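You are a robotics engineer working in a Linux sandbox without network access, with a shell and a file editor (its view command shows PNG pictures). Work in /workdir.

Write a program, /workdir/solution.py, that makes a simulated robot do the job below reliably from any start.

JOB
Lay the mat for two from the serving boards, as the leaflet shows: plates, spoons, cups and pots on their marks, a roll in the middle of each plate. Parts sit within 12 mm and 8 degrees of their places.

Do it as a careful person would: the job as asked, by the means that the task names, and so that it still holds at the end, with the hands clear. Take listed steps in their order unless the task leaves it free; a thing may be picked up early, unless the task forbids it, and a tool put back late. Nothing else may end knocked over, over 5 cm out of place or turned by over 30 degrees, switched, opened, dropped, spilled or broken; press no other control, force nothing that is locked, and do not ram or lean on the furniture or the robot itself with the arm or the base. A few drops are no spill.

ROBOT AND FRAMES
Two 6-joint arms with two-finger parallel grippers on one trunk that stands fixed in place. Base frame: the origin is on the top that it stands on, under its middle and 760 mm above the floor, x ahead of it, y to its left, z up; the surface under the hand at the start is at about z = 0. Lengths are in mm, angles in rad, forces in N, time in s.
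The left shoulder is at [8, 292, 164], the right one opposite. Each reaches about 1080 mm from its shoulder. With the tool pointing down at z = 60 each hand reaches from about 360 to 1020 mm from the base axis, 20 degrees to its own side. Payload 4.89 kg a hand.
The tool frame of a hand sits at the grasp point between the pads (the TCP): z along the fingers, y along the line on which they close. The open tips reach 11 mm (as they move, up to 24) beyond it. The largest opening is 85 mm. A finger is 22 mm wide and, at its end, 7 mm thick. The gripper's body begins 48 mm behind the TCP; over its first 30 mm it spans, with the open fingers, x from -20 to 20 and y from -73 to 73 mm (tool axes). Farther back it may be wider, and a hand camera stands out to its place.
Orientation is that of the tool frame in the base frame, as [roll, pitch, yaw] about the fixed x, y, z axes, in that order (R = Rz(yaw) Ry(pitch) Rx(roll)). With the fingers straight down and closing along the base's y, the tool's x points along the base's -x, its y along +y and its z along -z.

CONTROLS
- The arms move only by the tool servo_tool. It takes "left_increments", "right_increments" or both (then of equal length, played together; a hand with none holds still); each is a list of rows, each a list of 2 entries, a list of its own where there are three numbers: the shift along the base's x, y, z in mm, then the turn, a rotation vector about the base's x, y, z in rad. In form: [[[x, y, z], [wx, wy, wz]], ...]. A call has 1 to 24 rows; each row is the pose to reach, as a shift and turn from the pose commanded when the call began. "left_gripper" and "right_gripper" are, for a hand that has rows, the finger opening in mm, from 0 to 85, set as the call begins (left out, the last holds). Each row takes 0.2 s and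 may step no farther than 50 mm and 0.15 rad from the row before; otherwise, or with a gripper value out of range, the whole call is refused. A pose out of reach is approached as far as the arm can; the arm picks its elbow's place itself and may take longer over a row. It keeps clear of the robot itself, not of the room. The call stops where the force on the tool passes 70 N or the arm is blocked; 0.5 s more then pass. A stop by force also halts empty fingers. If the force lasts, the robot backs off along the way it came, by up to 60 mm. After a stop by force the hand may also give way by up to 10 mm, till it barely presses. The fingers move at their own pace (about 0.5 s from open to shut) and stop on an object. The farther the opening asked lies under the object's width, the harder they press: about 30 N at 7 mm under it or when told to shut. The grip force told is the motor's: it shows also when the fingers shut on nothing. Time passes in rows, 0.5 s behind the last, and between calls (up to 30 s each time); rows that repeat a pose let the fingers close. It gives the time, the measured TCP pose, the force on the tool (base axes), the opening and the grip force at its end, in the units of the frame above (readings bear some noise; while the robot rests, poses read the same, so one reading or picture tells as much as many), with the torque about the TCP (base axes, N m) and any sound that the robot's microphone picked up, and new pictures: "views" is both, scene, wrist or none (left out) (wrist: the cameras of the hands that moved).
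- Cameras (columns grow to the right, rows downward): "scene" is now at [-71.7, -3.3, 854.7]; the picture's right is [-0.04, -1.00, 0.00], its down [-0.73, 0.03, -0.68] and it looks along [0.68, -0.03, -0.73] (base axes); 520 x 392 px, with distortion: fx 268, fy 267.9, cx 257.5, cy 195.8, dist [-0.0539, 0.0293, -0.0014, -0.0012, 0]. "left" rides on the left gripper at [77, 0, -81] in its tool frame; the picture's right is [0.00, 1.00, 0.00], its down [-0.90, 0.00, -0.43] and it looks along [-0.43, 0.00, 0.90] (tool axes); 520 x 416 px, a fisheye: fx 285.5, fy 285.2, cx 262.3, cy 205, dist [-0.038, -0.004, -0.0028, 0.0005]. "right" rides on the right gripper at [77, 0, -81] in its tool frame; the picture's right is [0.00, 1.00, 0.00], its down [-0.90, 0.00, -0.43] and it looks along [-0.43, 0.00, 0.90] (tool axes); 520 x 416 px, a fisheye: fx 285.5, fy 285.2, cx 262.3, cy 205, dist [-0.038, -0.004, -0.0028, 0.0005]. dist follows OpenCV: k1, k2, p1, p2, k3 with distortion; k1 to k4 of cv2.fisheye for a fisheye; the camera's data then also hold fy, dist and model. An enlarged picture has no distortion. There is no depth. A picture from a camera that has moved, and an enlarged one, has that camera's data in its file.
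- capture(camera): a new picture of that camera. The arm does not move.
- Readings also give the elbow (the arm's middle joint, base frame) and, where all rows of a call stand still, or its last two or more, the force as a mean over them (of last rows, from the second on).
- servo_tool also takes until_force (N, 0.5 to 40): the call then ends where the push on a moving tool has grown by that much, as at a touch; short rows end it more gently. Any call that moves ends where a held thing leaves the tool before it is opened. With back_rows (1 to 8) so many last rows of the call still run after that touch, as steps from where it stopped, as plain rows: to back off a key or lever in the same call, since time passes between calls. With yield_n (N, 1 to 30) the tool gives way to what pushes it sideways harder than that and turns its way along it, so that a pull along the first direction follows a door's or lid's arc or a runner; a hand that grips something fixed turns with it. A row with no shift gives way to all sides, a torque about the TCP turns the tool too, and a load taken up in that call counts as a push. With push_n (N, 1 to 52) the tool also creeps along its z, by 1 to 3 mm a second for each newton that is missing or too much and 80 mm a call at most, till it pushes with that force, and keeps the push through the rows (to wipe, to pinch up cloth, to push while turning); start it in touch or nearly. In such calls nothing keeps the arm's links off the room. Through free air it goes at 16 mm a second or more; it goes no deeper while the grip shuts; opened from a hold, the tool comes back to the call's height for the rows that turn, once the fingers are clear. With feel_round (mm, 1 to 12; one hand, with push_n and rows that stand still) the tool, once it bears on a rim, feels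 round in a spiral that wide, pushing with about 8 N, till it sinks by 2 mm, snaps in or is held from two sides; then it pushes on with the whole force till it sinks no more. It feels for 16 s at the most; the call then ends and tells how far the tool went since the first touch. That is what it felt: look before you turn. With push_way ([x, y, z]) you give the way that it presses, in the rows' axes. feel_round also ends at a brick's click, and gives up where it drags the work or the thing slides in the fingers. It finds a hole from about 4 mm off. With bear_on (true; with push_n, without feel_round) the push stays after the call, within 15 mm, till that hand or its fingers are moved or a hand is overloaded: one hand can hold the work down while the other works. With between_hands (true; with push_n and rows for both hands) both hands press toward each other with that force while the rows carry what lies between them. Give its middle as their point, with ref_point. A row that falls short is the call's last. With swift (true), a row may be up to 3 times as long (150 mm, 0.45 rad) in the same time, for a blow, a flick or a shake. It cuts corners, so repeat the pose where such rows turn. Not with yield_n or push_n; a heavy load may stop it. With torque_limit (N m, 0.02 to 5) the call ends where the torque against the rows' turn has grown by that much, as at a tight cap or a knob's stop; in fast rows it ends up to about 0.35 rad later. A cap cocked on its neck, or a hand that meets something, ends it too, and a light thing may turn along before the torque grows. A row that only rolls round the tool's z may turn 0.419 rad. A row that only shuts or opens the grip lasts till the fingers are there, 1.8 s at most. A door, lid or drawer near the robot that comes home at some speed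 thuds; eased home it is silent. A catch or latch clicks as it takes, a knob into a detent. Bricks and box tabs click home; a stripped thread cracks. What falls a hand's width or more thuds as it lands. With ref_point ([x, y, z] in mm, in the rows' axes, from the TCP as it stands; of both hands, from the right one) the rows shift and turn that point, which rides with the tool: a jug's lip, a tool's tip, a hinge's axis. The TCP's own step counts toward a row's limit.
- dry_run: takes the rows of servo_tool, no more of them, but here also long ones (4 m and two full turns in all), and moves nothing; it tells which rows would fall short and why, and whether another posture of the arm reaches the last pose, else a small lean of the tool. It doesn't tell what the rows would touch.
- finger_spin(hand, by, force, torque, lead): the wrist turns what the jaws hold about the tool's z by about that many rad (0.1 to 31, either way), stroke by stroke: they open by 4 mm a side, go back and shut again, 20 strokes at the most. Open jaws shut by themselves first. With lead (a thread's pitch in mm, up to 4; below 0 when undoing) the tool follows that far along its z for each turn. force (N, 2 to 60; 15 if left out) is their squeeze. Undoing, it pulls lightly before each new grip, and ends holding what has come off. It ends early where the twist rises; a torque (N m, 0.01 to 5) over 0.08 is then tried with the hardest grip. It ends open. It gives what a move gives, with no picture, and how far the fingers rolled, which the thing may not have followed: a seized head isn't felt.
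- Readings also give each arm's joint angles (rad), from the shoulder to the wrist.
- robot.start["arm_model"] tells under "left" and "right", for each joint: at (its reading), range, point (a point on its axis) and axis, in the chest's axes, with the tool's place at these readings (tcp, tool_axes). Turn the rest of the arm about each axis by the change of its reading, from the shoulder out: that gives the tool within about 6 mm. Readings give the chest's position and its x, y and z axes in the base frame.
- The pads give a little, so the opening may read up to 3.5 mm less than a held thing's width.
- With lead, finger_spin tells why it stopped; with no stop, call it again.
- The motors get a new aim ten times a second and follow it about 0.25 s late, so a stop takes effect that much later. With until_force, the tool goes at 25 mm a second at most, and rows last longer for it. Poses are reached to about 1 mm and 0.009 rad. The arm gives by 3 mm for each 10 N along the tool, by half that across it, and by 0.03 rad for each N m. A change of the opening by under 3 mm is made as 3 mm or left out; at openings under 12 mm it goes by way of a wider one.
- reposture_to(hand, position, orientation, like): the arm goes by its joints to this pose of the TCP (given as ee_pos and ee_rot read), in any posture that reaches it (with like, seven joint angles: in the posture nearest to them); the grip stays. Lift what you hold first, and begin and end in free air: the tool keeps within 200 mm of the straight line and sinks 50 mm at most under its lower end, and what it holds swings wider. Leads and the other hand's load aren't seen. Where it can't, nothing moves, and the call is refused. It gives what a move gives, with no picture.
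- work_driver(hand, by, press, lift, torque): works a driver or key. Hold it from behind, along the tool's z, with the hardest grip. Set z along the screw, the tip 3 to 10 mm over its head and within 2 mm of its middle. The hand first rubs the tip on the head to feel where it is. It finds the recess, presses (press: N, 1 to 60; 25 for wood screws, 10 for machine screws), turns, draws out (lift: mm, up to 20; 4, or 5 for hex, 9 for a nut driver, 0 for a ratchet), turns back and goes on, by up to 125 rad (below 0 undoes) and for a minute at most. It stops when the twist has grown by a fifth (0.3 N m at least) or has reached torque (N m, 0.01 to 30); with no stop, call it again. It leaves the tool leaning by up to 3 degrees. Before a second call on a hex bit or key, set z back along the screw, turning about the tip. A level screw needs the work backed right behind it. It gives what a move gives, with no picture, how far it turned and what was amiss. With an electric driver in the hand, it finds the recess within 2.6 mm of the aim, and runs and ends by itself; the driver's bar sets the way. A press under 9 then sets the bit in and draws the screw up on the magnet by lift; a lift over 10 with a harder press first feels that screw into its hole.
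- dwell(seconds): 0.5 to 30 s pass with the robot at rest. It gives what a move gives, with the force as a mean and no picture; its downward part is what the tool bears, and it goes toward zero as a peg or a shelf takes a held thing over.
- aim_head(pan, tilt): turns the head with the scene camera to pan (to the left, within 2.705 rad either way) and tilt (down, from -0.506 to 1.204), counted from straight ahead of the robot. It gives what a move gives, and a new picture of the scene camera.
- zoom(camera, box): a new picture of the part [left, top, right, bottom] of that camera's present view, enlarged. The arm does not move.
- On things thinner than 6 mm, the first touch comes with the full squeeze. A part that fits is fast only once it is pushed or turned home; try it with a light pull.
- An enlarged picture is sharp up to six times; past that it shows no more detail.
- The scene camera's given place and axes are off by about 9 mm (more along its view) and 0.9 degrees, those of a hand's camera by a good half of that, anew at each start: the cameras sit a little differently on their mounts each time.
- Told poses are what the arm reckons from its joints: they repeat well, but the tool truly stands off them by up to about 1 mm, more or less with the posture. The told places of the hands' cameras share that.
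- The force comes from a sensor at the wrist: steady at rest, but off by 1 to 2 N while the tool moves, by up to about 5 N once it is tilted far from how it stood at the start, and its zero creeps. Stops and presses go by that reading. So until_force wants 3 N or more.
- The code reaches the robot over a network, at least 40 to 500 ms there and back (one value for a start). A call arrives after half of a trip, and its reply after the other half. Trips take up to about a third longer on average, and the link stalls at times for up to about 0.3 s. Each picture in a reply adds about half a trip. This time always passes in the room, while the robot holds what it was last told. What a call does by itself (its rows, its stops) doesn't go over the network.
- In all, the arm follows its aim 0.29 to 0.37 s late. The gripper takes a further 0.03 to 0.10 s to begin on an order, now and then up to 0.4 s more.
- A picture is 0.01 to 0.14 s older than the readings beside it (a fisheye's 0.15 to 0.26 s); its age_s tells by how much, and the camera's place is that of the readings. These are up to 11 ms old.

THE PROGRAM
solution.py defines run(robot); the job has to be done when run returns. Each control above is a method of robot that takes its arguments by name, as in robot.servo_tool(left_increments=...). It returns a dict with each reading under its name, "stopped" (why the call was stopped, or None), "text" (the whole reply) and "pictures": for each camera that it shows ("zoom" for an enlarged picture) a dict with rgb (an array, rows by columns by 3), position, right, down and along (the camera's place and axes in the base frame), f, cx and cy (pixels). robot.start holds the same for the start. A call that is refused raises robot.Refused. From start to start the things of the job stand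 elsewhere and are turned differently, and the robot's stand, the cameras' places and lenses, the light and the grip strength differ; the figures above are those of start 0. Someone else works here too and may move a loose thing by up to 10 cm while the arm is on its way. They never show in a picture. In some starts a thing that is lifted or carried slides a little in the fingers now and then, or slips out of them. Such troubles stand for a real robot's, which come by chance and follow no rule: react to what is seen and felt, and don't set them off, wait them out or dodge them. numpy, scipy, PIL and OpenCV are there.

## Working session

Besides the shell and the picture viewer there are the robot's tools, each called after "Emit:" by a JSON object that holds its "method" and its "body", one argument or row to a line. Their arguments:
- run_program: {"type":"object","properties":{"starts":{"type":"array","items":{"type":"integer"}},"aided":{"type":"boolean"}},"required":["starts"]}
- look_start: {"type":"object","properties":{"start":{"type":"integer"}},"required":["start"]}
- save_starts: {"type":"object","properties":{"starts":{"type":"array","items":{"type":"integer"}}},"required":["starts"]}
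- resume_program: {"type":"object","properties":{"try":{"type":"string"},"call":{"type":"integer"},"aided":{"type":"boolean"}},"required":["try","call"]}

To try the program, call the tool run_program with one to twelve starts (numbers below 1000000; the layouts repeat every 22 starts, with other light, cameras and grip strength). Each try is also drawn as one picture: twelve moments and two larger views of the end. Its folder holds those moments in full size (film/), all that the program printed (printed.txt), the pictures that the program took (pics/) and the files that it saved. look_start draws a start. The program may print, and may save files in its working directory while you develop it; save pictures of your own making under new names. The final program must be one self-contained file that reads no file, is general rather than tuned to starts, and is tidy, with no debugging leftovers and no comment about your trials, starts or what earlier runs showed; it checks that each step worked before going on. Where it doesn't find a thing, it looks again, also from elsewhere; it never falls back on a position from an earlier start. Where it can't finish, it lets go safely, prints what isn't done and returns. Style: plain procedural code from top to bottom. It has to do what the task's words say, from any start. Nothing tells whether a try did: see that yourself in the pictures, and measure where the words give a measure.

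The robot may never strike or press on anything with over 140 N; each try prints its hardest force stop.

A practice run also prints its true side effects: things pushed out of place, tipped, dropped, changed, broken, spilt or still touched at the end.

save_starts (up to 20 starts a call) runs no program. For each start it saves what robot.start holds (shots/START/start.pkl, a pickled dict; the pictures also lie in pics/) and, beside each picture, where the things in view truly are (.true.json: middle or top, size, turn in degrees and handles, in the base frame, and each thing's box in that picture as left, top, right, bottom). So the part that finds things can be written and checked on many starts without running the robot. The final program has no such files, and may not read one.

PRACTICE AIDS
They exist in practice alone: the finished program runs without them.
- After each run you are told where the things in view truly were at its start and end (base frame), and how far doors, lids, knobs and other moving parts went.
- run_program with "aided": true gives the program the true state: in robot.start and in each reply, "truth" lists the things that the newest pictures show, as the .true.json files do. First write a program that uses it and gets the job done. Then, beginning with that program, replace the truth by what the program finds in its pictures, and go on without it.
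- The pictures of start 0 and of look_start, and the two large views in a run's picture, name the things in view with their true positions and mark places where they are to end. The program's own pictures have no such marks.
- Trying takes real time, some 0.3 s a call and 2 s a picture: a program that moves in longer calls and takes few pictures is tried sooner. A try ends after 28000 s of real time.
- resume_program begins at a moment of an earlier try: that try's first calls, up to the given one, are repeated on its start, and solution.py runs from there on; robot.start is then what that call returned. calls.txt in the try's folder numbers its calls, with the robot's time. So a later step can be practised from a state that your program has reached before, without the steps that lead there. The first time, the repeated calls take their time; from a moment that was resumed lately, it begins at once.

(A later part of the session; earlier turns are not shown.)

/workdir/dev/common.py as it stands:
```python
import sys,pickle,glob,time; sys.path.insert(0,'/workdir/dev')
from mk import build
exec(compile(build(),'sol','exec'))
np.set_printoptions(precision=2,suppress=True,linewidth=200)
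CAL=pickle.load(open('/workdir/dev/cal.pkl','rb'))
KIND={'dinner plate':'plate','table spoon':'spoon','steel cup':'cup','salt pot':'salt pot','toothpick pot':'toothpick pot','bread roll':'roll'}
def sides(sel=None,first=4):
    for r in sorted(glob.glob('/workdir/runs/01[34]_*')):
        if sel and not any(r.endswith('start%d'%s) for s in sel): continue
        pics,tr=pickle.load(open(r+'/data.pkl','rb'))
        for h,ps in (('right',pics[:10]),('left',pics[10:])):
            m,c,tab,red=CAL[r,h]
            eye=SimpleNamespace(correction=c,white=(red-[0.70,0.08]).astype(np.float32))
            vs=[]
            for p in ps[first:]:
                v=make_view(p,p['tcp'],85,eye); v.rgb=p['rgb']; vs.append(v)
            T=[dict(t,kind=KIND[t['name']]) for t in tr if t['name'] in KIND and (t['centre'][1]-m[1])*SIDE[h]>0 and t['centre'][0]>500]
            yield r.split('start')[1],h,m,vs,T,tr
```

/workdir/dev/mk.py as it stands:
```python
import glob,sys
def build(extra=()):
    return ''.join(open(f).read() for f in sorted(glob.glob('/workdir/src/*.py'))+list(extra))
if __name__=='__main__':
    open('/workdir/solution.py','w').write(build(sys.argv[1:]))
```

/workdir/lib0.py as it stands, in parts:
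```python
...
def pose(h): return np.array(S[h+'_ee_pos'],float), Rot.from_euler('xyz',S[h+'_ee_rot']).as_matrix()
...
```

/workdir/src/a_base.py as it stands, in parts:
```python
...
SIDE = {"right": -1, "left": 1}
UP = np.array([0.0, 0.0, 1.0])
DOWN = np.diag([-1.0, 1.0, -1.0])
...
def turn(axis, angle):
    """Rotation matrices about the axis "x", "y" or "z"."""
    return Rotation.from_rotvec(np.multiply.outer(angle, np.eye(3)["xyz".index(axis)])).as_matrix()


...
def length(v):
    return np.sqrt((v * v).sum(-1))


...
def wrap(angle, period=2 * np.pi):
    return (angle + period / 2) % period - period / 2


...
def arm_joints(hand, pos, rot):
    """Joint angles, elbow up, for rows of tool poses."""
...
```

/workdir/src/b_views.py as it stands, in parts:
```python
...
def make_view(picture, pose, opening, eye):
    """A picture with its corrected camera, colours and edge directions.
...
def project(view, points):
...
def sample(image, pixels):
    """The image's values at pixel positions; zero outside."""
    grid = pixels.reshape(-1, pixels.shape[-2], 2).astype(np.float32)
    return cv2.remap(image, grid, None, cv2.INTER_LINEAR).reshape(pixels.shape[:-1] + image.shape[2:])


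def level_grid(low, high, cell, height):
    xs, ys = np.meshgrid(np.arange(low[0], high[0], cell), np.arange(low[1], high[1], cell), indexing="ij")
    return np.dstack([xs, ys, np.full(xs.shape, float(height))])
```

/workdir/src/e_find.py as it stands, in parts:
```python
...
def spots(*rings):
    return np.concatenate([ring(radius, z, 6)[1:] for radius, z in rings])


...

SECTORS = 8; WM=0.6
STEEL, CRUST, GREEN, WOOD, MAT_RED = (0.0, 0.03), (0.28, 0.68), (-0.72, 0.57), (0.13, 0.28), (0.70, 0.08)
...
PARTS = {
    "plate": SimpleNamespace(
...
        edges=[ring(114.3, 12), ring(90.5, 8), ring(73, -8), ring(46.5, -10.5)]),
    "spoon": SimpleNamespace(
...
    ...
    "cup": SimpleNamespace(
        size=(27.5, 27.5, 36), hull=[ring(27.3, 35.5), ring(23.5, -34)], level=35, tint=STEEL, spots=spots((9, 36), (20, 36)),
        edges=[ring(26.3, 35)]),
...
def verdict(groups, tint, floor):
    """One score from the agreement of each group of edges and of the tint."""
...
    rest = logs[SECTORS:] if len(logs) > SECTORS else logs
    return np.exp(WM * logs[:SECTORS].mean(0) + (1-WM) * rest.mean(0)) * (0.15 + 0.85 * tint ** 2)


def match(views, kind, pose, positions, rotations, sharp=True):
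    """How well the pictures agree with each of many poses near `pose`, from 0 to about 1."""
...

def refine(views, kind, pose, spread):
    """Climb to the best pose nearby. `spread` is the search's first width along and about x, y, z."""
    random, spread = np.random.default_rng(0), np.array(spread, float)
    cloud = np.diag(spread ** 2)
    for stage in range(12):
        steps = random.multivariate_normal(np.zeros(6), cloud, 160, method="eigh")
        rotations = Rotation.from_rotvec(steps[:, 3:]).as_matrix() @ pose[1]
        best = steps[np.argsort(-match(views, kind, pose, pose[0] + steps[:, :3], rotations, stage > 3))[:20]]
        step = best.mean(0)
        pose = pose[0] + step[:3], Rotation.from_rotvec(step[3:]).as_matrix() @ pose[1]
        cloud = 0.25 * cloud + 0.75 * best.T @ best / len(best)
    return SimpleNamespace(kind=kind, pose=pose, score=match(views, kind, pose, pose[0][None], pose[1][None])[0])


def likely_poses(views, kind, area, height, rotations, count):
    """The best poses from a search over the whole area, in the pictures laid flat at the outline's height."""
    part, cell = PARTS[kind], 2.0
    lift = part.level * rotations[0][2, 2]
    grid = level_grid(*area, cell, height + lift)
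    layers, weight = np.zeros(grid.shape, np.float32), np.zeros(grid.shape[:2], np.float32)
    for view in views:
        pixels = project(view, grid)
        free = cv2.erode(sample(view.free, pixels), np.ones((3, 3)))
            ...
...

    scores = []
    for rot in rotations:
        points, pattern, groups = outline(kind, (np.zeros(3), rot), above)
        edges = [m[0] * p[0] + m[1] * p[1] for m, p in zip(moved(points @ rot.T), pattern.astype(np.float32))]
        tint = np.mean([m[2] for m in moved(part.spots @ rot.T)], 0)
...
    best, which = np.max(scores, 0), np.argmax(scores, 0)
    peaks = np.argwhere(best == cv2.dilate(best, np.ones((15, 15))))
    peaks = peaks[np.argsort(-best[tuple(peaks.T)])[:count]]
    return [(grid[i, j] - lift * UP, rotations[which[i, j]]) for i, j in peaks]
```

```bash
cd /workdir && python - <<'E'
s=open('src/e_find.py').read()
s=s.replace("spots=spots((9, 36), (20, 36))","spots=spots((7, 29), (16, 29))").replace("SECTORS = 8; WM=0.6","SECTORS = 8").replace("WM * logs[:SECTORS].mean(0) + (1-WM) * rest.mean(0)","0.65 * logs[:SECTORS].mean(0) + 0.35 * rest.mean(0)")
a=s.index("def refine"); b=s.index("def likely_poses")
s=s[:a]+'''def refine(views, kind, poses, spread):
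    """Climb from each pose to the best one nearby, dropping the weaker ones on the way.

    `spread` is the first width of the search along and about x, y and z.
    """
    random = np.random.default_rng(0)
    tries = [SimpleNamespace(kind=kind, pose=pose, cloud=np.diag(np.square(spread))) for pose in poses]
    for stage, keep in enumerate((40, 20, 12, 8, 6, 4, 3, 2, 2, 2, 2, 1)):
        for this in tries:
            steps = random.multivariate_normal(np.zeros(6), this.cloud, 160, method="eigh")
            rotations = Rotation.from_rotvec(steps[:, 3:]).as_matrix() @ this.pose[1]
            scores = match(views, kind, this.pose, this.pose[0] + steps[:, :3], rotations, stage > 2)
            best = steps[np.argsort(-scores)[:20]]
            this.pose = this.pose[0] + best[:, :3].mean(0), Rotation.from_rotvec(best[:, 3:].mean(0)).as_matrix() @ this.pose[1]
            this.cloud, this.score = 0.25 * this.cloud + 0.75 * best.T @ best / len(best), scores.max()
        tries = sorted(tries, key=lambda this: -this.score)[:keep]
    return tries[0]


'''+s[b:]
a=s.index("    best, which")
s=s[:a]+'''    scores = np.array(scores)
    peaks = np.argwhere(scores == [cv2.dilate(layer, np.ones((9, 9))) for layer in scores])
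    poses = []
    for which, i, j in peaks[np.argsort(-scores[tuple(peaks.T)])[:30 * count]]:
        if sum(length(grid[i, j] - lift * UP - pos) < 25 for pos, _ in poses) < 4:
            poses.append((grid[i, j] - lift * UP, rotations[which]))
    return poses[:count]


def find(views, kind, area):
    """The best guess at a part's pose within the area, standing or lying, with its score."""
    size = PARTS[kind].size
    yaws = {"spoon": np.arange(0, 2 * np.pi, 0.1), "roll": np.arange(0, np.pi, 0.25)}.get(kind, np.zeros(1))
    lean, spin = {"plate": (0.01, 0), "spoon": (0.02, 0.05), "roll": (0.05, 0.12)}.get(kind, (0.06, 0))
    poses = likely_poses(views, kind, area, size[2] + 6, turn("z", yaws), 24 if kind == "spoon" else 8)
    found = refine(views, kind, poses, (3, 3, 3, lean, lean, spin))
    if found.score < 0.26 and size[2] > size[0]:
        poses = likely_poses(views, kind, area, size[0] + 3, turn("z", np.arange(0, 2 * np.pi, 0.17)) @ turn("y", np.pi / 2), 50)
        poses += [(pos, turn("z", np.pi) @ rot) for pos, rot in poses]
        found = max(found, refine(views, kind, poses, (6, 6, 3, 0.04, 0.04, 0.12)), key=lambda this: this.score)
    return found
'''
open('src/e_find.py','w').write(s)
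E
cat > dev/t_find.py <<'E'
exec(open('/workdir/dev/common.py').read())
kinds=sys.argv[1].split(',')
for s,h,m,vs,T,tr in sides([int(a) for a in sys.argv[2:]] or [24,27,29,32,33,39,42,43]):
    off=np.r_[m[:2]-[760,round(m[1]/10)*10],0]
    ys=sorted((m[1]-SIDE[h]*80,m[1]+SIDE[h]*800)); area=((450,ys[0]),(980,ys[1]))
    for t in T:
        k=t['kind']
        if k not in kinds: continue
        t0=time.time(); f=find(vs,k,area); c=np.array(t['centre'])+off
        print(s,h[0],k,'err',f.pose[0]-c,'yaw %.1f'%wrap(np.degrees(np.arctan2(f.pose[1][1,0],f.pose[1][0,0]))-t['yaw'],360 if k=='spoon' else 180) if k in('spoon','roll') else '','tilt %.0f/%d'%(np.degrees(np.arccos(f.pose[1][2,2])),t['tilt']),'%.2f'%f.score,'%.1fs'%(time.time()-t0),f.pose[1][:,2] if t['tilt']>45 else '')
E
python dev/t_find.py "spoon,plate" | sort -k3,3 -s & (python dev/t_find.py "cup,salt pot,toothpick pot"; python dev/t_find.py "cup,toothpick pot" 10 17) | sort -k3,3 -s > /tmp/o2; wait; cat /tmp/o2
```

```text
24 r plate err [ 0.23 -0.38 -4.51]  tilt 3/0 0.49 1.1s 
24 l plate err [-0.51  0.16 -0.34]  tilt 1/0 0.41 1.4s 
27 r plate err [-0.31  0.11 -0.28]  tilt 0/0 0.56 1.5s 
27 l plate err [-0.98  0.22  0.16]  tilt 1/0 0.62 1.1s 
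29 r plate err [-1.84  0.34 -2.6 ]  tilt 1/0 0.45 1.4s 
29 l plate err [-0.34  0.65 -0.49]  tilt 0/0 0.46 1.1s 
32 r plate err [-1.47  0.33 -0.59]  tilt 0/0 0.60 1.1s 
32 l plate err [-0.85  0.75 -1.32]  tilt 2/0 0.40 1.2s 
33 r plate err [-1.36  0.28  0.09]  tilt 0/0 0.50 1.1s 
33 l plate err [-1.69  0.27 -0.51]  tilt 1/0 0.37 1.0s 
39 r plate err [-1.39 -0.38 -0.2 ]  tilt 0/0 0.44 1.2s 
39 l plate err [-1.21  0.31 -0.2 ]  tilt 1/0 0.43 1.0s 
42 r plate err [-1.58  0.02 -0.38]  tilt 0/0 0.45 1.0s 
42 l plate err [-0.51  0.75 -0.57]  tilt 2/0 0.37 0.9s 
43 r plate err [-0.78  0.32 -1.37]  tilt 1/0 0.57 0.9s 
43 l plate err [-0.7   0.52 -0.63]  tilt 0/0 0.54 0.9s 
24 r spoon err [-1.58 -0.17 -1.9 ] yaw 0.3 tilt 1/0 0.37 6.3s 
24 l spoon err [-1.32 -0.05  0.04] yaw 0.5 tilt 1/1 0.26 6.3s 
27 r spoon err [-1.06  0.34 -0.87] yaw -0.4 tilt 3/1 0.42 5.1s 
27 l spoon err [ 0.3   0.34 -0.58] yaw -0.2 tilt 2/0 0.38 5.4s 
29 r spoon err [-1.61  1.14 -0.31] yaw -0.5 tilt 2/1 0.45 6.6s 
29 l spoon err [ 0.34  0.4  -2.1 ] yaw -0.3 tilt 1/0 0.35 6.0s 
32 r spoon err [-1.31  0.88 -0.89] yaw 0.1 tilt 1/1 0.35 7.2s 
32 l spoon err [ 0.35  0.38 -1.26] yaw -0.2 tilt 1/0 0.32 7.0s 
33 r spoon err [-1.98 -0.2  -2.01] yaw 0.0 tilt 1/0 0.43 6.5s 
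33 l spoon err [-0.94 -0.43  0.16] yaw -0.3 tilt 2/1 0.36 5.4s 
39 r spoon err [-1.78 -0.52 -1.22] yaw 0.1 tilt 2/0 0.28 5.3s 
39 l spoon err [-2.23 -0.15  0.09] yaw -0.4 tilt 4/2 0.32 4.0s 
42 r spoon err [ 0.29 -0.26 -2.27] yaw 0.0 tilt 2/0 0.28 4.1s 
42 l spoon err [-0.55  1.46 -0.75] yaw -0.0 tilt 2/0 0.35 4.1s 
43 r spoon err [-0.57  0.85 -0.5 ] yaw -0.3 tilt 2/1 0.45 4.0s 
43 l spoon err [ 0.5   0.61 -2.37] yaw -0.4 tilt 4/0 0.37 3.8s 
24 r cup err [-1.7  -1.85 -0.59]  tilt 3/0 0.43 1.0s 
24 l cup err [-3.06  0.11  0.4 ]  tilt 4/0 0.41 1.7s 
27 r cup err [-1.29 -1.31 -0.17]  tilt 2/0 0.24 7.0s 
27 l cup err [-0.42 -0.9  -0.16]  tilt 7/8 0.23 6.7s 
29 r cup err [ 0.26 -0.79 -0.57]  tilt 2/0 0.39 0.9s 
29 l cup err [-1.26  0.07 -0.31]  tilt 2/0 0.41 1.0s 
32 r cup err [-1.34 -2.02  0.04]  tilt 2/0 0.33 1.7s 
32 l cup err [0.61 0.04 2.39]  tilt 83/86 0.38 7.4s [-0.07 -0.99  0.12]
33 r cup err [-1.44 -0.98  0.14]  tilt 1/0 0.36 1.0s 
33 l cup err [-2.6  -2.16  1.02]  tilt 4/0 0.39 1.1s 
39 r cup err [-0.66 -0.62  0.16]  tilt 12/10 0.42 1.5s 
39 l cup err [-2.34  0.11  0.  ]  tilt 3/0 0.44 0.8s 
42 r cup err [-2.33 -0.38 -0.24]  tilt 3/0 0.33 1.0s 
42 l cup err [-1.93 -0.79  0.82]  tilt 2/0 0.42 0.8s 
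43 r cup err [-0.69 -1.62 -0.54]  tilt 3/0 0.29 1.8s 
43 l cup err [-1.75  1.26  0.05]  tilt 2/0 0.37 0.9s 
10 r cup err [-2.49 -0.82 -0.45]  tilt 3/0 0.29 0.9s 
10 l cup err [ 0.41 -0.97  6.64]  tilt 91/86 0.29 7.4s [-0.06 -1.   -0.01]
17 r cup err [0.28 1.42 1.44]  tilt 9/10 0.33 2.2s 
17 l cup err [-3.48 -1.2   0.11]  tilt 5/0 0.34 1.4s 
24 r salt pot err [-0.06  0.02  0.11]  tilt 1/0 0.35 1.3s 
27 r salt pot err [ 0.09 -0.44  0.52]  tilt 1/0 0.36 0.9s 
29 r salt pot err [-1.07 -0.21  1.13]  tilt 1/0 0.34 0.8s 
32 r salt pot err [-1.56 -1.04 -1.56]  tilt 1/0 0.32 0.8s 
33 r salt pot err [-1.93 -0.62  2.06]  tilt 2/0 0.36 0.9s 
39 r salt pot err [-0.47 -0.41  1.33]  tilt 1/0 0.33 1.0s 
42 r salt pot err [-0.1  -0.58  1.06]  tilt 1/0 0.30 0.9s 
43 r salt pot err [-0.61 -0.09  0.69]  tilt 1/0 0.41 1.0s 
24 l toothpick pot err [-1.05  0.01  0.1 ]  tilt 1/0 0.39 1.3s 
27 l toothpick pot err [-1.08  0.31 -0.28]  tilt 2/0 0.52 0.6s 
29 l toothpick pot err [ 0.59  2.18 -0.95]  tilt 3/0 0.39 0.8s 
32 l toothpick pot err [-0.48  1.1  -0.78]  tilt 1/0 0.52 0.6s 
33 l toothpick pot err [-1.91  0.65  0.72]  tilt 2/0 0.45 1.3s 
39 l toothpick pot err [-1.73 -0.74  0.59]  tilt 89/90 0.39 7.0s [-0.03  1.    0.02]
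42 l toothpick pot err [ 0.2   1.1  -0.21]  tilt 2/0 0.37 0.8s 
43 l toothpick pot err [ 0.07  0.01 -0.45]  tilt 2/0 0.52 0.7s 
10 l toothpick pot err [-1.    2.26 -0.4 ]  tilt 4/0 0.50 0.7s 
17 l toothpick pot err [-4.82 -2.69  7.23]  tilt 89/90 0.29 5.6s [-0.05  1.    0.01]
```

```bash
cd /workdir && cat > dev/t_cov.py <<'E'
exec(open('/workdir/dev/common.py').read())
pics,tr=pickle.load(open('/workdir/runs/014_start29/data.pkl','rb'))
for i in (1,4,5): print(pics[i]['rgb'].shape,pics[i]['f'],pics[i]['cx'],pics[i]['cy'])
eye=SimpleNamespace(correction=CAL['/workdir/runs/014_start29','right'][1],white=np.zeros(2,np.float32))
ims=[]
for i in (0,1):
    v=make_view(pics[i],pics[i]['tcp'],85,eye); im=pics[i]['rgb'][:,:,::-1].copy(); im[...,1][v.free==0]+=60; ims.append(cv2.resize(im,(520,520)))
p=pics[1]; v0=make_view(p,p['tcp'],85,eye); P0,R0=p['tcp']
lp=(v0.place-P0)@R0; la=v0.axes@R0
ST=eval(sys.argv[1]); y0=-40
for z in (15,80):
    g=level_grid((440,y0-160),(1000,y0+840),4,z); cnt=np.zeros(g.shape[:2])
    for x,y,h,yaw in ST:
        R=turn('z',yaw)@DOWN; P=np.array([760+x,y0+y,h]); v0.place=P+R@lp; v0.axes=la@R.T
        cnt+=cv2.erode(sample(v0.free,project(v0,g)),np.ones((13,13)))>.9
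        if z==15: print([arm_joints('left',np.array([[760+x,yy+y,h]]),R[None])[0,[2,5]] for yy in (-140,140)])
    im=cv2.resize(np.array([[0,0,0],[0,0,255],[0,200,255],[0,200,0],[255,200,0],[255,255,255]],np.uint8)[np.minimum(cnt,5).astype(int)],None,fx=4,fy=4,interpolation=0)
    cv2.rectangle(im,(160-310,610-440),(160+310,910-440),(255,0,255),2); cv2.rectangle(im,(160+320,570-440),(160+620,910-440),(255,0,255),2); ims.append(im)
cv2.imwrite('/workdir/v/a.png',np.vstack([np.hstack([cv2.resize(ims[i],(560,560)),ims[2+i]]) for i in (0,1)]))
E
python dev/t_cov.py "[(-60,60,330,0),(-70,260,330,0),(-70,470,330,0),(-70,620,330,0),(50,640,290,-1.4),(70,420,290,-1.4),(60,230,290,-1.4),(50,380,290,1.3)]"
```

```text
(520, 520, 3) 398.6 260.5 354.5
(520, 520, 3) 414.5 260.6 398.4
(520, 520, 3) 420.3 260.6 448.9
[array([0.24, 0.5 ]), array([1.11, 0.13])]
[array([1.02, 0.25]), array([ 1.27, -0.18])]
[array([ 1.25, -0.07]), array([ 1.18, -0.5 ])]
[array([ 1.26, -0.31]), array([ 0.94, -0.68])]
[array([ 0.87, -1.68]), array([ 0.27, -2.01])]
[array([ 0.72, -1.39]), array([ 0.72, -1.75])]
[array([ 0.32, -1.15]), array([ 0.84, -1.51])]
[array([0.78, 1.36]), array([0.86, 0.99])]
```

View /workdir/v/a.png

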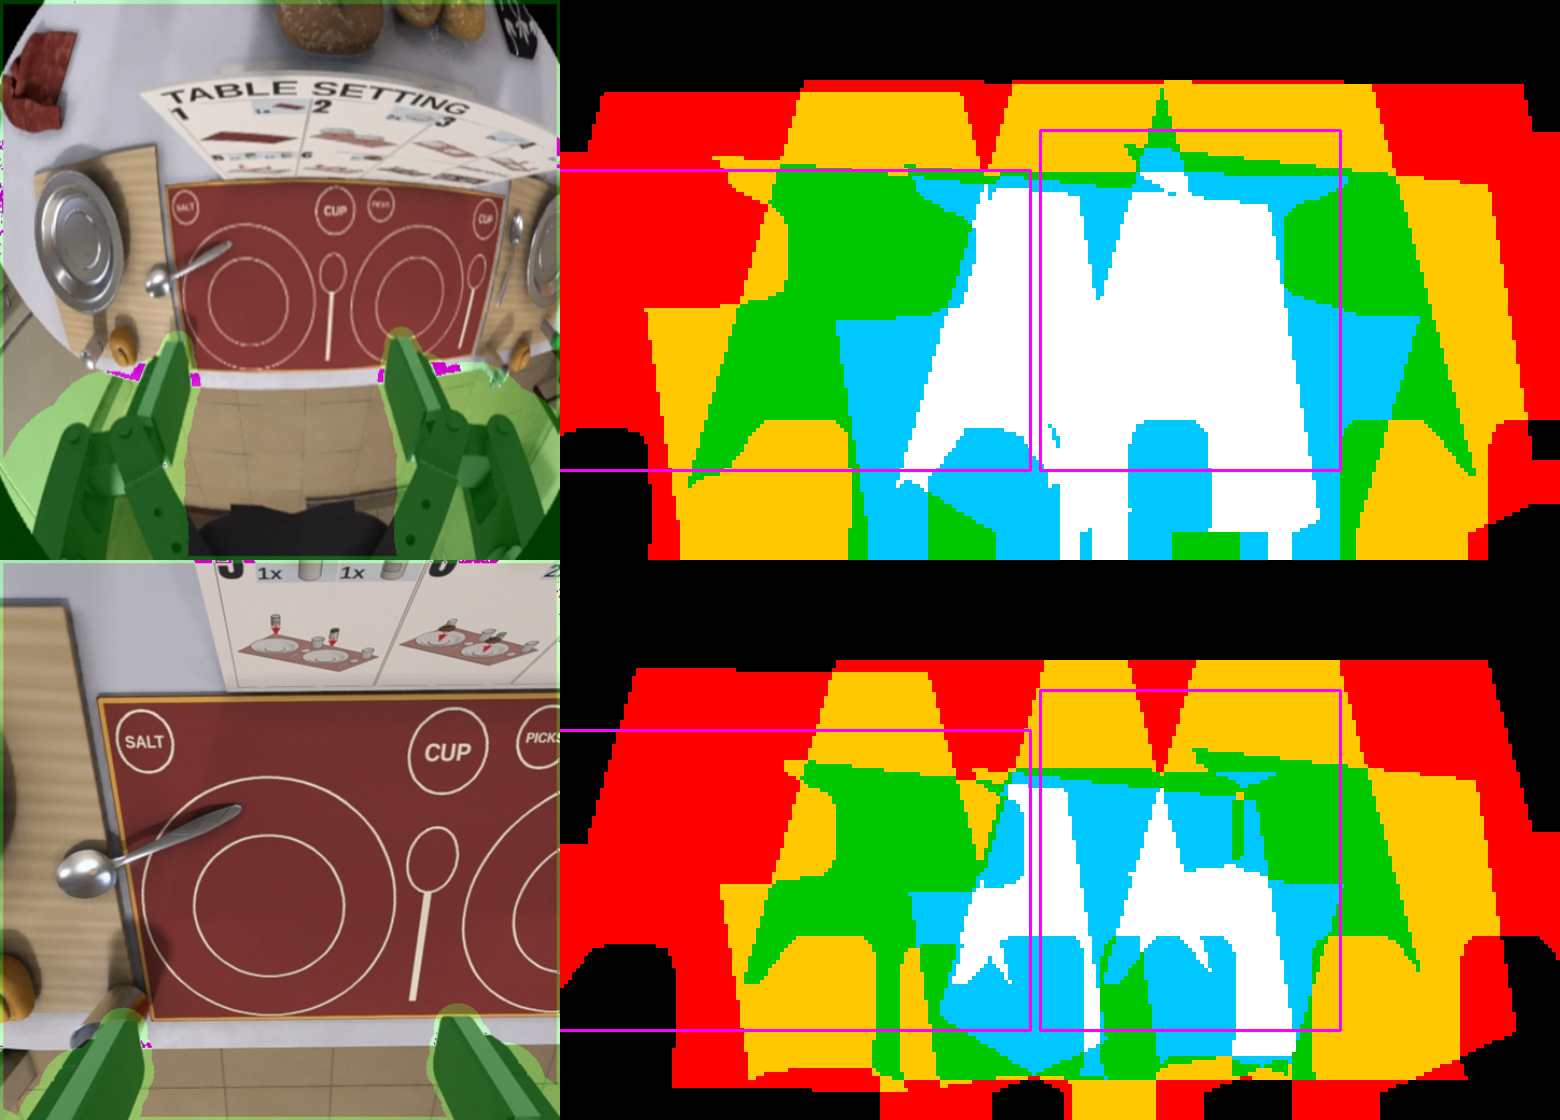

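```bash
cd /workdir && ls src dev && cat src/e_find.py src/c_mat.py
```

```text
dev:
cal.pkl
common.py
mk.py
rolltop.npy
t_cal.py
t_cov.py
t_cp.py
t_dbg.py
t_dim.py
t_find.py
t_lie.py
t_marg.py
t_roll.py
t_sp.py

src:
a_base.py
b_views.py
c_mat.py
d_hand.py
e_find.py


# ---------------------------------------------------------------- the parts and how they look

def ring(radius, z, count=40):
    """A closed loop around the z axis."""
    return heading(np.linspace(0, 2 * np.pi, count + 1)) * radius + z * UP


def evenly(line, spacing):
    """Points at even distances along a line."""
    marks = np.r_[0, np.cumsum(length(np.diff(line, axis=0)))]
    at = np.linspace(0, marks[-1], int(marks[-1] / spacing) + 2)
    return np.stack([np.interp(at, marks, column) for column in line.T], 1)


def spots(*rings):
    return np.concatenate([ring(radius, z, 6)[1:] for radius, z in rings])


def rounded_box(a, b, z):
    loop = ring(1, 0)
    return (loop / np.cbrt((np.abs(loop) ** 3).sum(1, keepdims=True)) * [a, b, 0]) @ turn("z", -0.03) + z * UP


SECTORS = 8
STEEL, CRUST, GREEN, WOOD, MAT_RED = (0.0, 0.03), (0.28, 0.68), (-0.72, 0.57), (0.13, 0.28), (0.70, 0.08)
HANDLE_EDGE = np.array([(-86, 1, -5), (-80, 4, -4), (-68, 5.8, -2), (-48, 6.5, 1), (-25, 5.7, 4), (0, 4.1, 6), (28, 3, 7)])
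ROLL_GROOVE = np.array([(-16, -14, 17), (-8, -15, 17), (0, -14, 17), (7, -9, 17), (11, -5, 17)])

# Each part in its own frame (origin in its middle, z up): half its height, the loops that span its
# hull, the edges that show on top, spots of known tint, and the height of its plainest outline.
PARTS = {
    "plate": SimpleNamespace(
        size=(115, 115, 13.5), hull=[], level=11, tint=STEEL, spots=spots((60, -11), (102, 11)),
        edges=[ring(114.3, 12), ring(90.5, 8), ring(73, -8), ring(46.5, -10.5)]),
    "spoon": SimpleNamespace(
        size=(87, 20, 8.5), hull=[], level=4, tint=STEEL,
        spots=np.r_[spots((8, 3), (14, 3)) + [60, 0, 0], HANDLE_EDGE[2:] * [1, 0, 1]],
        edges=[ring(1, 4) * [26.5, 20.3, 1] + [60, 0, 0], HANDLE_EDGE[1:], HANDLE_EDGE[1:] * [1, -1, 1],
               np.r_[HANDLE_EDGE[2::-1], HANDLE_EDGE[:3] * [1, -1, 1]]]),
    "cup": SimpleNamespace(
        size=(27.5, 27.5, 36), hull=[ring(27.3, 35.5), ring(23.5, -34)], level=35, tint=STEEL, spots=spots((7, 29), (16, 29)),
        edges=[ring(26.3, 35)]),
    "salt pot": SimpleNamespace(
        size=(18, 18, 37), hull=[ring(11, 37), ring(17.3, 31), ring(18, 10), ring(18, -36)], level=32, tint=STEEL,
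        spots=spots((5, 35), (12, 33)), edges=[ring(17.3, 32)]),
    "toothpick pot": SimpleNamespace(
        size=(18, 18, 37), hull=[ring(17.5, 37), ring(18, 20), ring(17, -36)], level=35, tint=GREEN,
        spots=spots((5, 29), (12, 29)), edges=[ring(17.2, 37)]),
    "roll": SimpleNamespace(
        size=(35.5, 27, 20.5), level=-3, tint=CRUST, spots=spots((8, 5), (20, 0)) * [1.35, 1, 1], edges=[],
        hull=[rounded_box(*size) for size in ((32, 21.5, -20), (32.5, 24, -14), (34.7, 26.9, -5), (33.7, 26.6, 4),
                                              (28.5, 23.5, 12), (16, 14, 18))]),
}


def tint_match(tint, wanted):
    """1 for the wanted tint, falling to 0 for others."""
    return np.exp(-((tint - wanted) ** 2).sum(-1) / (2 * (0.09 + 0.13 * length(np.array(wanted))) ** 2))


def outline(kind, pose, view):
    """Where edges should show (in the part's frame), their pattern, and weights for groups of them.

    The part's plainest line makes one group for each sector, and each further line one more.
    """
    part, (pos, rot) = PARTS[kind], pose
    lines = list(part.edges)
    if part.hull:
        body = np.concatenate(part.hull)
        corners = cv2.convexHull(project(view, pos + body @ rot.T).astype(np.float32), returnPoints=False)[:, 0]
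        hull = body[np.r_[corners, corners[0]]]
        lines = lines + [hull] if rot[2, 2] > 0.7 else [hull]
    lines = [evenly(line, 12 if kind == "plate" else 3) for line in lines]
    steps = np.concatenate([np.diff(project(view, pos + line @ rot.T), axis=0) for line in lines])
    points = np.concatenate([(line[1:] + line[:-1]) / 2 for line in lines])
    number = np.concatenate([np.full(len(line) - 1, i) for i, line in enumerate(lines)])
    out = ((points - lines[0].mean(0)) / (np.ptp(lines[0], axis=0) + 1)) @ rot.T
    group = np.where(number > 0, SECTORS - 1 + number, np.arctan2(out[:, 1], out[:, 0]) // (2 * np.pi / SECTORS) % SECTORS)
    groups = np.arange(SECTORS + len(lines) - 1)[:, None] == group
    return points, edge_pattern(steps), groups / np.maximum(groups.sum(1, keepdims=True), 1)


def verdict(groups, tint, floor):
    """One score from the agreement of each group of edges and of the tint."""
    logs = np.log(np.maximum(groups, floor))
    rest = logs[SECTORS:] if len(logs) > SECTORS else logs
    return np.exp(0.65 * logs[:SECTORS].mean(0) + 0.35 * rest.mean(0)) * (0.15 + 0.85 * tint ** 2)


def match(views, kind, pose, positions, rotations, sharp=True):
    """How well the pictures agree with each of many poses near `pose`, from 0 to about 1."""
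    part, sums, counts = PARTS[kind], 0.02, 0.15
    for view in views:
        if (pose[0] - view.place) @ view.axes[2] < 40:
            continue
        points, pattern, groups = outline(kind, pose, view)
        seen, spots_seen = (sample(view.free, project(view, pose[0] + p @ pose[1].T)) for p in (points, part.spots))
        if seen.mean() < 0.15:
            continue
        field, tints = (sample(image, project(view, positions[:, None] + p @ rotations.transpose(0, 2, 1)))
                        for image, p in ((view.edges[sharp], points), (view.tint, part.spots)))
        edges = (field * pattern).sum(2)
        if sharp:
            edges = 1.4 * edges ** 3 / (length(field) + 1e-6)
        sums = sums + np.vstack([groups * seen @ edges.T, tint_match(tints, part.tint) @ spots_seen])
        counts = counts + np.r_[groups @ seen, spots_seen.sum()][:, None]
    if np.isscalar(sums):
        return np.zeros(len(positions))
    means = sums / counts
    return verdict(means[:-1], means[-1], 0.02 if sharp else 0.05) * at_rest(kind, positions, rotations)


def lowest(kind, positions, rotations):
    """The height of the part's lowest point."""
    part = PARTS[kind]
    if not part.hull:
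        return positions[..., 2] - part.size[2]
    return positions[..., 2] + (rotations[..., 2, :] @ np.concatenate(part.hull).T).min(-1)


def at_rest(kind, positions, rotations):
    """1 for poses in which a part rests flat on the table, the mat or a board; less for others."""
    gap = np.maximum(np.abs(lowest(kind, positions, rotations) - 4) - 4, 0)
    tilt = np.arccos(np.clip(rotations[..., 2, 2], -1, 1))
    return (0.7 + 0.3 * np.exp(-(gap / 6) ** 2)) * (0.8 + 0.2 * np.exp(-(wrap(tilt, np.pi / 2) / 0.3) ** 2))


def refine(views, kind, poses, spread):
    """Climb from each pose to the best one nearby, dropping the weaker ones on the way.

    `spread` is the first width of the search along and about x, y and z.
    """
    random = np.random.default_rng(0)
    tries = [SimpleNamespace(kind=kind, pose=pose, cloud=np.diag(np.square(spread))) for pose in poses]
    for stage, keep in enumerate((40, 20, 12, 8, 6, 4, 3, 2, 2, 2, 2, 1)):
        for this in tries:
            steps = random.multivariate_normal(np.zeros(6), this.cloud, 160, method="eigh")
            rotations = Rotation.from_rotvec(steps[:, 3:]).as_matrix() @ this.pose[1]
            scores = match(views, kind, this.pose, this.pose[0] + steps[:, :3], rotations, stage > 2)
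            best = steps[np.argsort(-scores)[:20]]
            this.pose = this.pose[0] + best[:, :3].mean(0), Rotation.from_rotvec(best[:, 3:].mean(0)).as_matrix() @ this.pose[1]
            this.cloud, this.score = 0.25 * this.cloud + 0.75 * best.T @ best / len(best), scores.max()
        tries = sorted(tries, key=lambda this: -this.score)[:keep]
    return tries[0]


def likely_poses(views, kind, area, height, rotations, count):
    """The best poses from a search over the whole area, in the pictures laid flat at the outline's height."""
    part, cell = PARTS[kind], 2.0
    lift = part.level * rotations[0][2, 2]
    grid = level_grid(*area, cell, height + lift)
    layers, weight = np.zeros(grid.shape, np.float32), np.zeros(grid.shape[:2], np.float32)
    for view in views:
        pixels = project(view, grid)
        free = cv2.erode(sample(view.free, pixels), np.ones((3, 3)))
        found = np.dstack([edge_field(sample(view.logs, pixels), 0.025), tint_match(sample(view.tint, pixels), part.tint)])
        layers, weight = layers + found * free[..., None], weight + free
    layers = cv2.GaussianBlur(layers / (weight[..., None] + 0.3), (0, 0), 1.0)
    above = SimpleNamespace(place=1e4 * UP, axes=np.array([[0, 1, 0], [1, 0, 0], [0, 0, -1]]), focal=1e4 / cell,
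                            middle=0, fisheye=None)
    margin = 64
    layers = np.stack([np.pad(layer, margin) for layer in cv2.split(layers)])

    def moved(points):
        for column, row in np.rint(project(above, points)).astype(int) + margin:
            yield layers[:, row:row + grid.shape[0], column:column + grid.shape[1]]

    scores = []
    for rot in rotations:
        points, pattern, groups = outline(kind, (np.zeros(3), rot), above)
        edges = [m[0] * p[0] + m[1] * p[1] for m, p in zip(moved(points @ rot.T), pattern.astype(np.float32))]
        tint = np.mean([m[2] for m in moved(part.spots @ rot.T)], 0)
        scores.append(verdict(np.tensordot(groups.astype(np.float32), edges, 1) + 0.1, tint, 0.1))
    scores = np.array(scores)
    peaks = np.argwhere(scores == [cv2.dilate(layer, np.ones((9, 9))) for layer in scores])
    poses = []
    for which, i, j in peaks[np.argsort(-scores[tuple(peaks.T)])[:30 * count]]:
        if sum(length(grid[i, j] - lift * UP - pos) < 25 for pos, _ in poses) < 4:
            poses.append((grid[i, j] - lift * UP, rotations[which]))
    return poses[:count]


def find(views, kind, area):
    """The best guess at a part's pose within the area, standing or lying, with its score."""
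    size = PARTS[kind].size
    yaws = {"spoon": np.arange(0, 2 * np.pi, 0.1), "roll": np.arange(0, np.pi, 0.25)}.get(kind, np.zeros(1))
    lean, spin = {"plate": (0.01, 0), "spoon": (0.02, 0.05), "roll": (0.05, 0.12)}.get(kind, (0.06, 0))
    poses = likely_poses(views, kind, area, size[2] + 6, turn("z", yaws), 24 if kind == "spoon" else 8)
    found = refine(views, kind, poses, (3, 3, 3, lean, lean, spin))
    if found.score < 0.26 and size[2] > size[0]:
        poses = likely_poses(views, kind, area, size[0] + 3, turn("z", np.arange(0, 2 * np.pi, 0.17)) @ turn("y", np.pi / 2), 50)
        poses += [(pos, turn("z", np.pi) @ rot) for pos, rot in poses]
        found = max(found, refine(views, kind, poses, (6, 6, 3, 0.04, 0.04, 0.12)), key=lambda this: this.score)
    return found


# ---------------------------------------------------------------- the mat

MAT_HALF = np.array([150.0, 310.0])
MAT_TOP = 4.0
# The print, from the mat's middle: ovals as (x, y, half length, half width).
PRINTED_OVALS = [(25.5, -182, 117, 117), (25.5, -182, 70, 70), (25.5, 118, 117, 117), (25.5, 118, 70, 70),
                 (-108.7, -36.4, 31, 31), (-108.7, 264, 31, 31), (-118.7, 39.6, 22, 22), (-118.6, -277.3, 22, 22),
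                 (-20.5, -36.3, 29.2, 21.9), (-20.5, 264.2, 29.2, 21.9)]


def printed_lines():
    """Points on the mat's printed lines and the directions across them."""
    points, across = [], []
    for x, y, a, b in PRINTED_OVALS:
        ring = heading(np.linspace(0, 2 * np.pi, 48, endpoint=False))
        points.append(ring * [a, b, 0] + [x, y, 0])
        across.append(ring)
    for axis, side in product((0, 1), (-1, 1)):
        out, along = np.eye(3)[axis], np.eye(3)[1 - axis]
        points.append(side * (MAT_HALF[axis] - 2.5) * out + np.linspace(-0.93, 0.93, 48)[:, None] * along * MAT_HALF[1 - axis])
        across.append(np.tile(out, (48, 1)))
    return np.concatenate(points), np.concatenate(across)


def spot_mat(views):
    """The rough frame of the mat, as the best fitting red rectangle, or None."""
    grid = level_grid((300, -800), (1250, 800), 5, MAT_TOP)
    red = np.zeros(grid.shape[:2], np.float32)
    for view in views:
        pixels = project(view, grid)
        tint = sample(view.tint, pixels)
        red += sample(view.free, pixels) * np.where((tint[..., 0] > 0.45) & (tint[..., 1] < 0.4), 1, -0.6) / len(views)
    patch = level_grid((-375, -375), (376, 376), 5, 0)
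    best, frame = 0.1, None
    for yaw in np.arange(-0.6, 0.61, 0.03):
        beyond = (np.abs(patch @ turn("z", yaw))[..., :2] - MAT_HALF).max(2)
        shape = (beyond < 0) - 2.0 * ((beyond > 0) & (beyond < 25))
        match = cv2.filter2D(red, -1, shape / (beyond < 0).sum(), borderType=cv2.BORDER_CONSTANT)
        if match.max() > best:
            best, frame = match.max(), np.r_[grid.reshape(-1, 3)[match.argmax()], yaw]
    return frame


def fit_print(views, frame, correction=None):
    """Fit the mat's frame, and the camera's correction if one is given, to the printed lines.

    Gives both, and the share of the lines in view that were found where the fit puts them.
    """
    points, across = printed_lines()
    values = np.r_[frame[[0, 1, 3]], [] if correction is None else correction]

    def pixels_of(values, shifts):
        mat = np.array([values[0], values[1], MAT_TOP, values[2]])
        for view in views:
            if correction is not None:
                correct(view, values[3:])
            yield project(view, from_frame(mat, points[:, None] + shifts[:, None] * across[:, None]))

    def misfits(values):
        parts = [((pixels[rows, 0] - seen) * normal).sum(1)
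                 for pixels, (rows, seen, normal) in zip(pixels_of(values, np.zeros(1)), found)]
        return np.concatenate(parts + [values[3:] / 10])

    for reach in (18, 14, 9, 5, 3, 3):
        found, in_view = [], 0
        for view, pixels in zip(views, pixels_of(values, np.arange(-reach - 4, reach + 4.1, 0.25))):
            light, clear = sample(view.logs, pixels)[..., 1], sample(view.free, pixels).min(1) > 0.99
            ridge = light[:, 16:-16] - np.maximum(light[:, :-32], light[:, 32:])
            peak = np.where(ridge >= 0.7 * ridge.max(1, keepdims=True), light[:, 16:-16], 0).argmax(1) + 16
            rows = np.flatnonzero(clear & (ridge.max(1) > 0.15))
            along = project(view, from_frame(np.array([values[0], values[1], MAT_TOP, values[2]]),
                                             points[rows] + np.cross(UP, across[rows]))) - pixels[rows, pixels.shape[1] // 2]
            found.append((rows, pixels[rows, peak[rows]], unit(along[:, ::-1] * [1, -1])))
            in_view += clear.sum()
        fit = least_squares(misfits, values, loss="cauchy", f_scale=reach / 4, x_scale="jac")
        values = fit.x
    share = (np.abs(misfits(values)) < 1.5).sum() / max(in_view, 200)
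    return np.array([values[0], values[1], MAT_TOP, values[2]]), values[3:], share
```

```bash
cd /workdir && python - <<'E'
import json,glob
seen={}
for f in sorted(glob.glob('shots/*/pics/*.true.json')):
    d=json.load(open(f)); d=d if isinstance(d,list) else d.get('things',d)
    y0=[t for t in d if t['name']=='table laying leaflet']
    if not y0: continue
    y0=y0[0]['centre'][1]
    for t in d:
        k=t['name']
        if any(w in k for w in('dinner','steel cup','salt pot','toothpick pot','bread roll')) or (k=='table spoon' and t['centre'][0]>500): continue
        seen.setdefault(k,set()).add((round(t['centre'][0]/10)*10,round((t['centre'][1]-y0)/10)*10,round(t['centre'][2]),tuple(t.get('size') or ()),t.get('yaw')))
for k,v in seen.items(): print(k,sorted(v,key=str)[:9])
E
ls runs/014_start24 runs/012_start12; head -c 900 runs/012_start12/calls.txt
```

```text
table laying leaflet [(540, 0, 143, (420.0, 145.0, 287.0), 90.0)]
left serving board [(700, -490, 4, (300.0, 340.0, 8.0), 89.0), (720, -470, 4, (300.0, 340.0, 8.0), 90.0), (720, -480, 4, (300.0, 340.0, 8.0), 90.0)]
red cloth [(410, -610, 13, (), None)]
printed table mat [(760, 0, 2, (620.0, 300.0, 4.0), 90.0)]
bag of snacks [(300, -60, 32, (), None)]
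bag of rolls [(250, 120, 30, (), None)]
spoon [(430, -840, 8, (188.0, 40.0, 17.0), 90.0)]
pot holder [(290, 330, 9, (), None)]
toothpick tube [(260, -170, 11, (21.0, 21.0, 50.0), -44.0)]
lid [(250, -190, 11, (22.0, 22.0, 18.0), -44.0), (570, 820, 226, (42.0, 42.0, 22.0), -90.0), (600, 700, 238, (54.0, 54.0, 28.0), -90.0)]
right serving board [(710, 480, 4, (300.0, 340.0, 8.0), 89.0), (740, 470, 4, (300.0, 340.0, 8.0), 90.0)]
toothpick [(260, -170, 5, (44.0, 2.0, 2.0), -133.0), (260, -170, 7, (44.0, 2.0, 2.0), -133.0)]
orange flask [(600, 700, 124, (70.0, 70.0, 248.0), -90.0)]
fork [(340, 640, 11, (195.0, 25.0, 22.0), -172.0)]
drinking bottle [(570, 820, 117, (66.0, 66.0, 233.0), -90.0)]
runs/012_start12:
calls.txt
film
film.png
log.txt
pics
printed.txt
solution.py

runs/014_start24:
calls.txt
data.pkl
film
film.png
pics
printed.txt
solution.py
1 1.4 s servo_tool
2 2.9 s aim_head
3 5.4 s servo_tool
4 7.4 s servo_tool
5 8.7 s servo_tool
6 9.7 s servo_tool
7 10.9 s dwell
8 12.5 s servo_tool
9 13.7 s dwell
10 13.9 s capture
11 15.7 s servo_tool
12 16.9 s servo_tool
13 18.1 s servo_tool
14 19.3 s dwell
15 21.0 s servo_tool
16 22.2 s dwell
17 22.4 s capture
18 24.2 s servo_tool
19 25.2 s servo_tool
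20 26.5 s servo_tool
21 27.7 s dwell
22 29.3 s servo_tool
23 30.5 s dwell
24 30.7 s capture
25 32.3 s servo_tool
26 33.5 s servo_tool
27 34.8 s servo_tool
28 36.0 s dwell
29 37.4 s servo_tool
30 38.6 s dwell
31 38.8 s capture
32 40.6 s servo_tool
33 41.8 s servo_tool
34 43.1 s servo_tool
35 44.3 s dwell
36 45.7 s servo_tool
37 46.9 s dwell
38 47.1 s capture
39 48.7 s servo_tool
40 49.9 s servo_tool
41 51.9 s servo_tool
42 53.1 s dwell
43 54.8 s servo_tool
44 56.0 s dwell
45 56.2 s capture
46 57.7 s servo_tool
47 59.0 s servo_tool
48 60.9 
```

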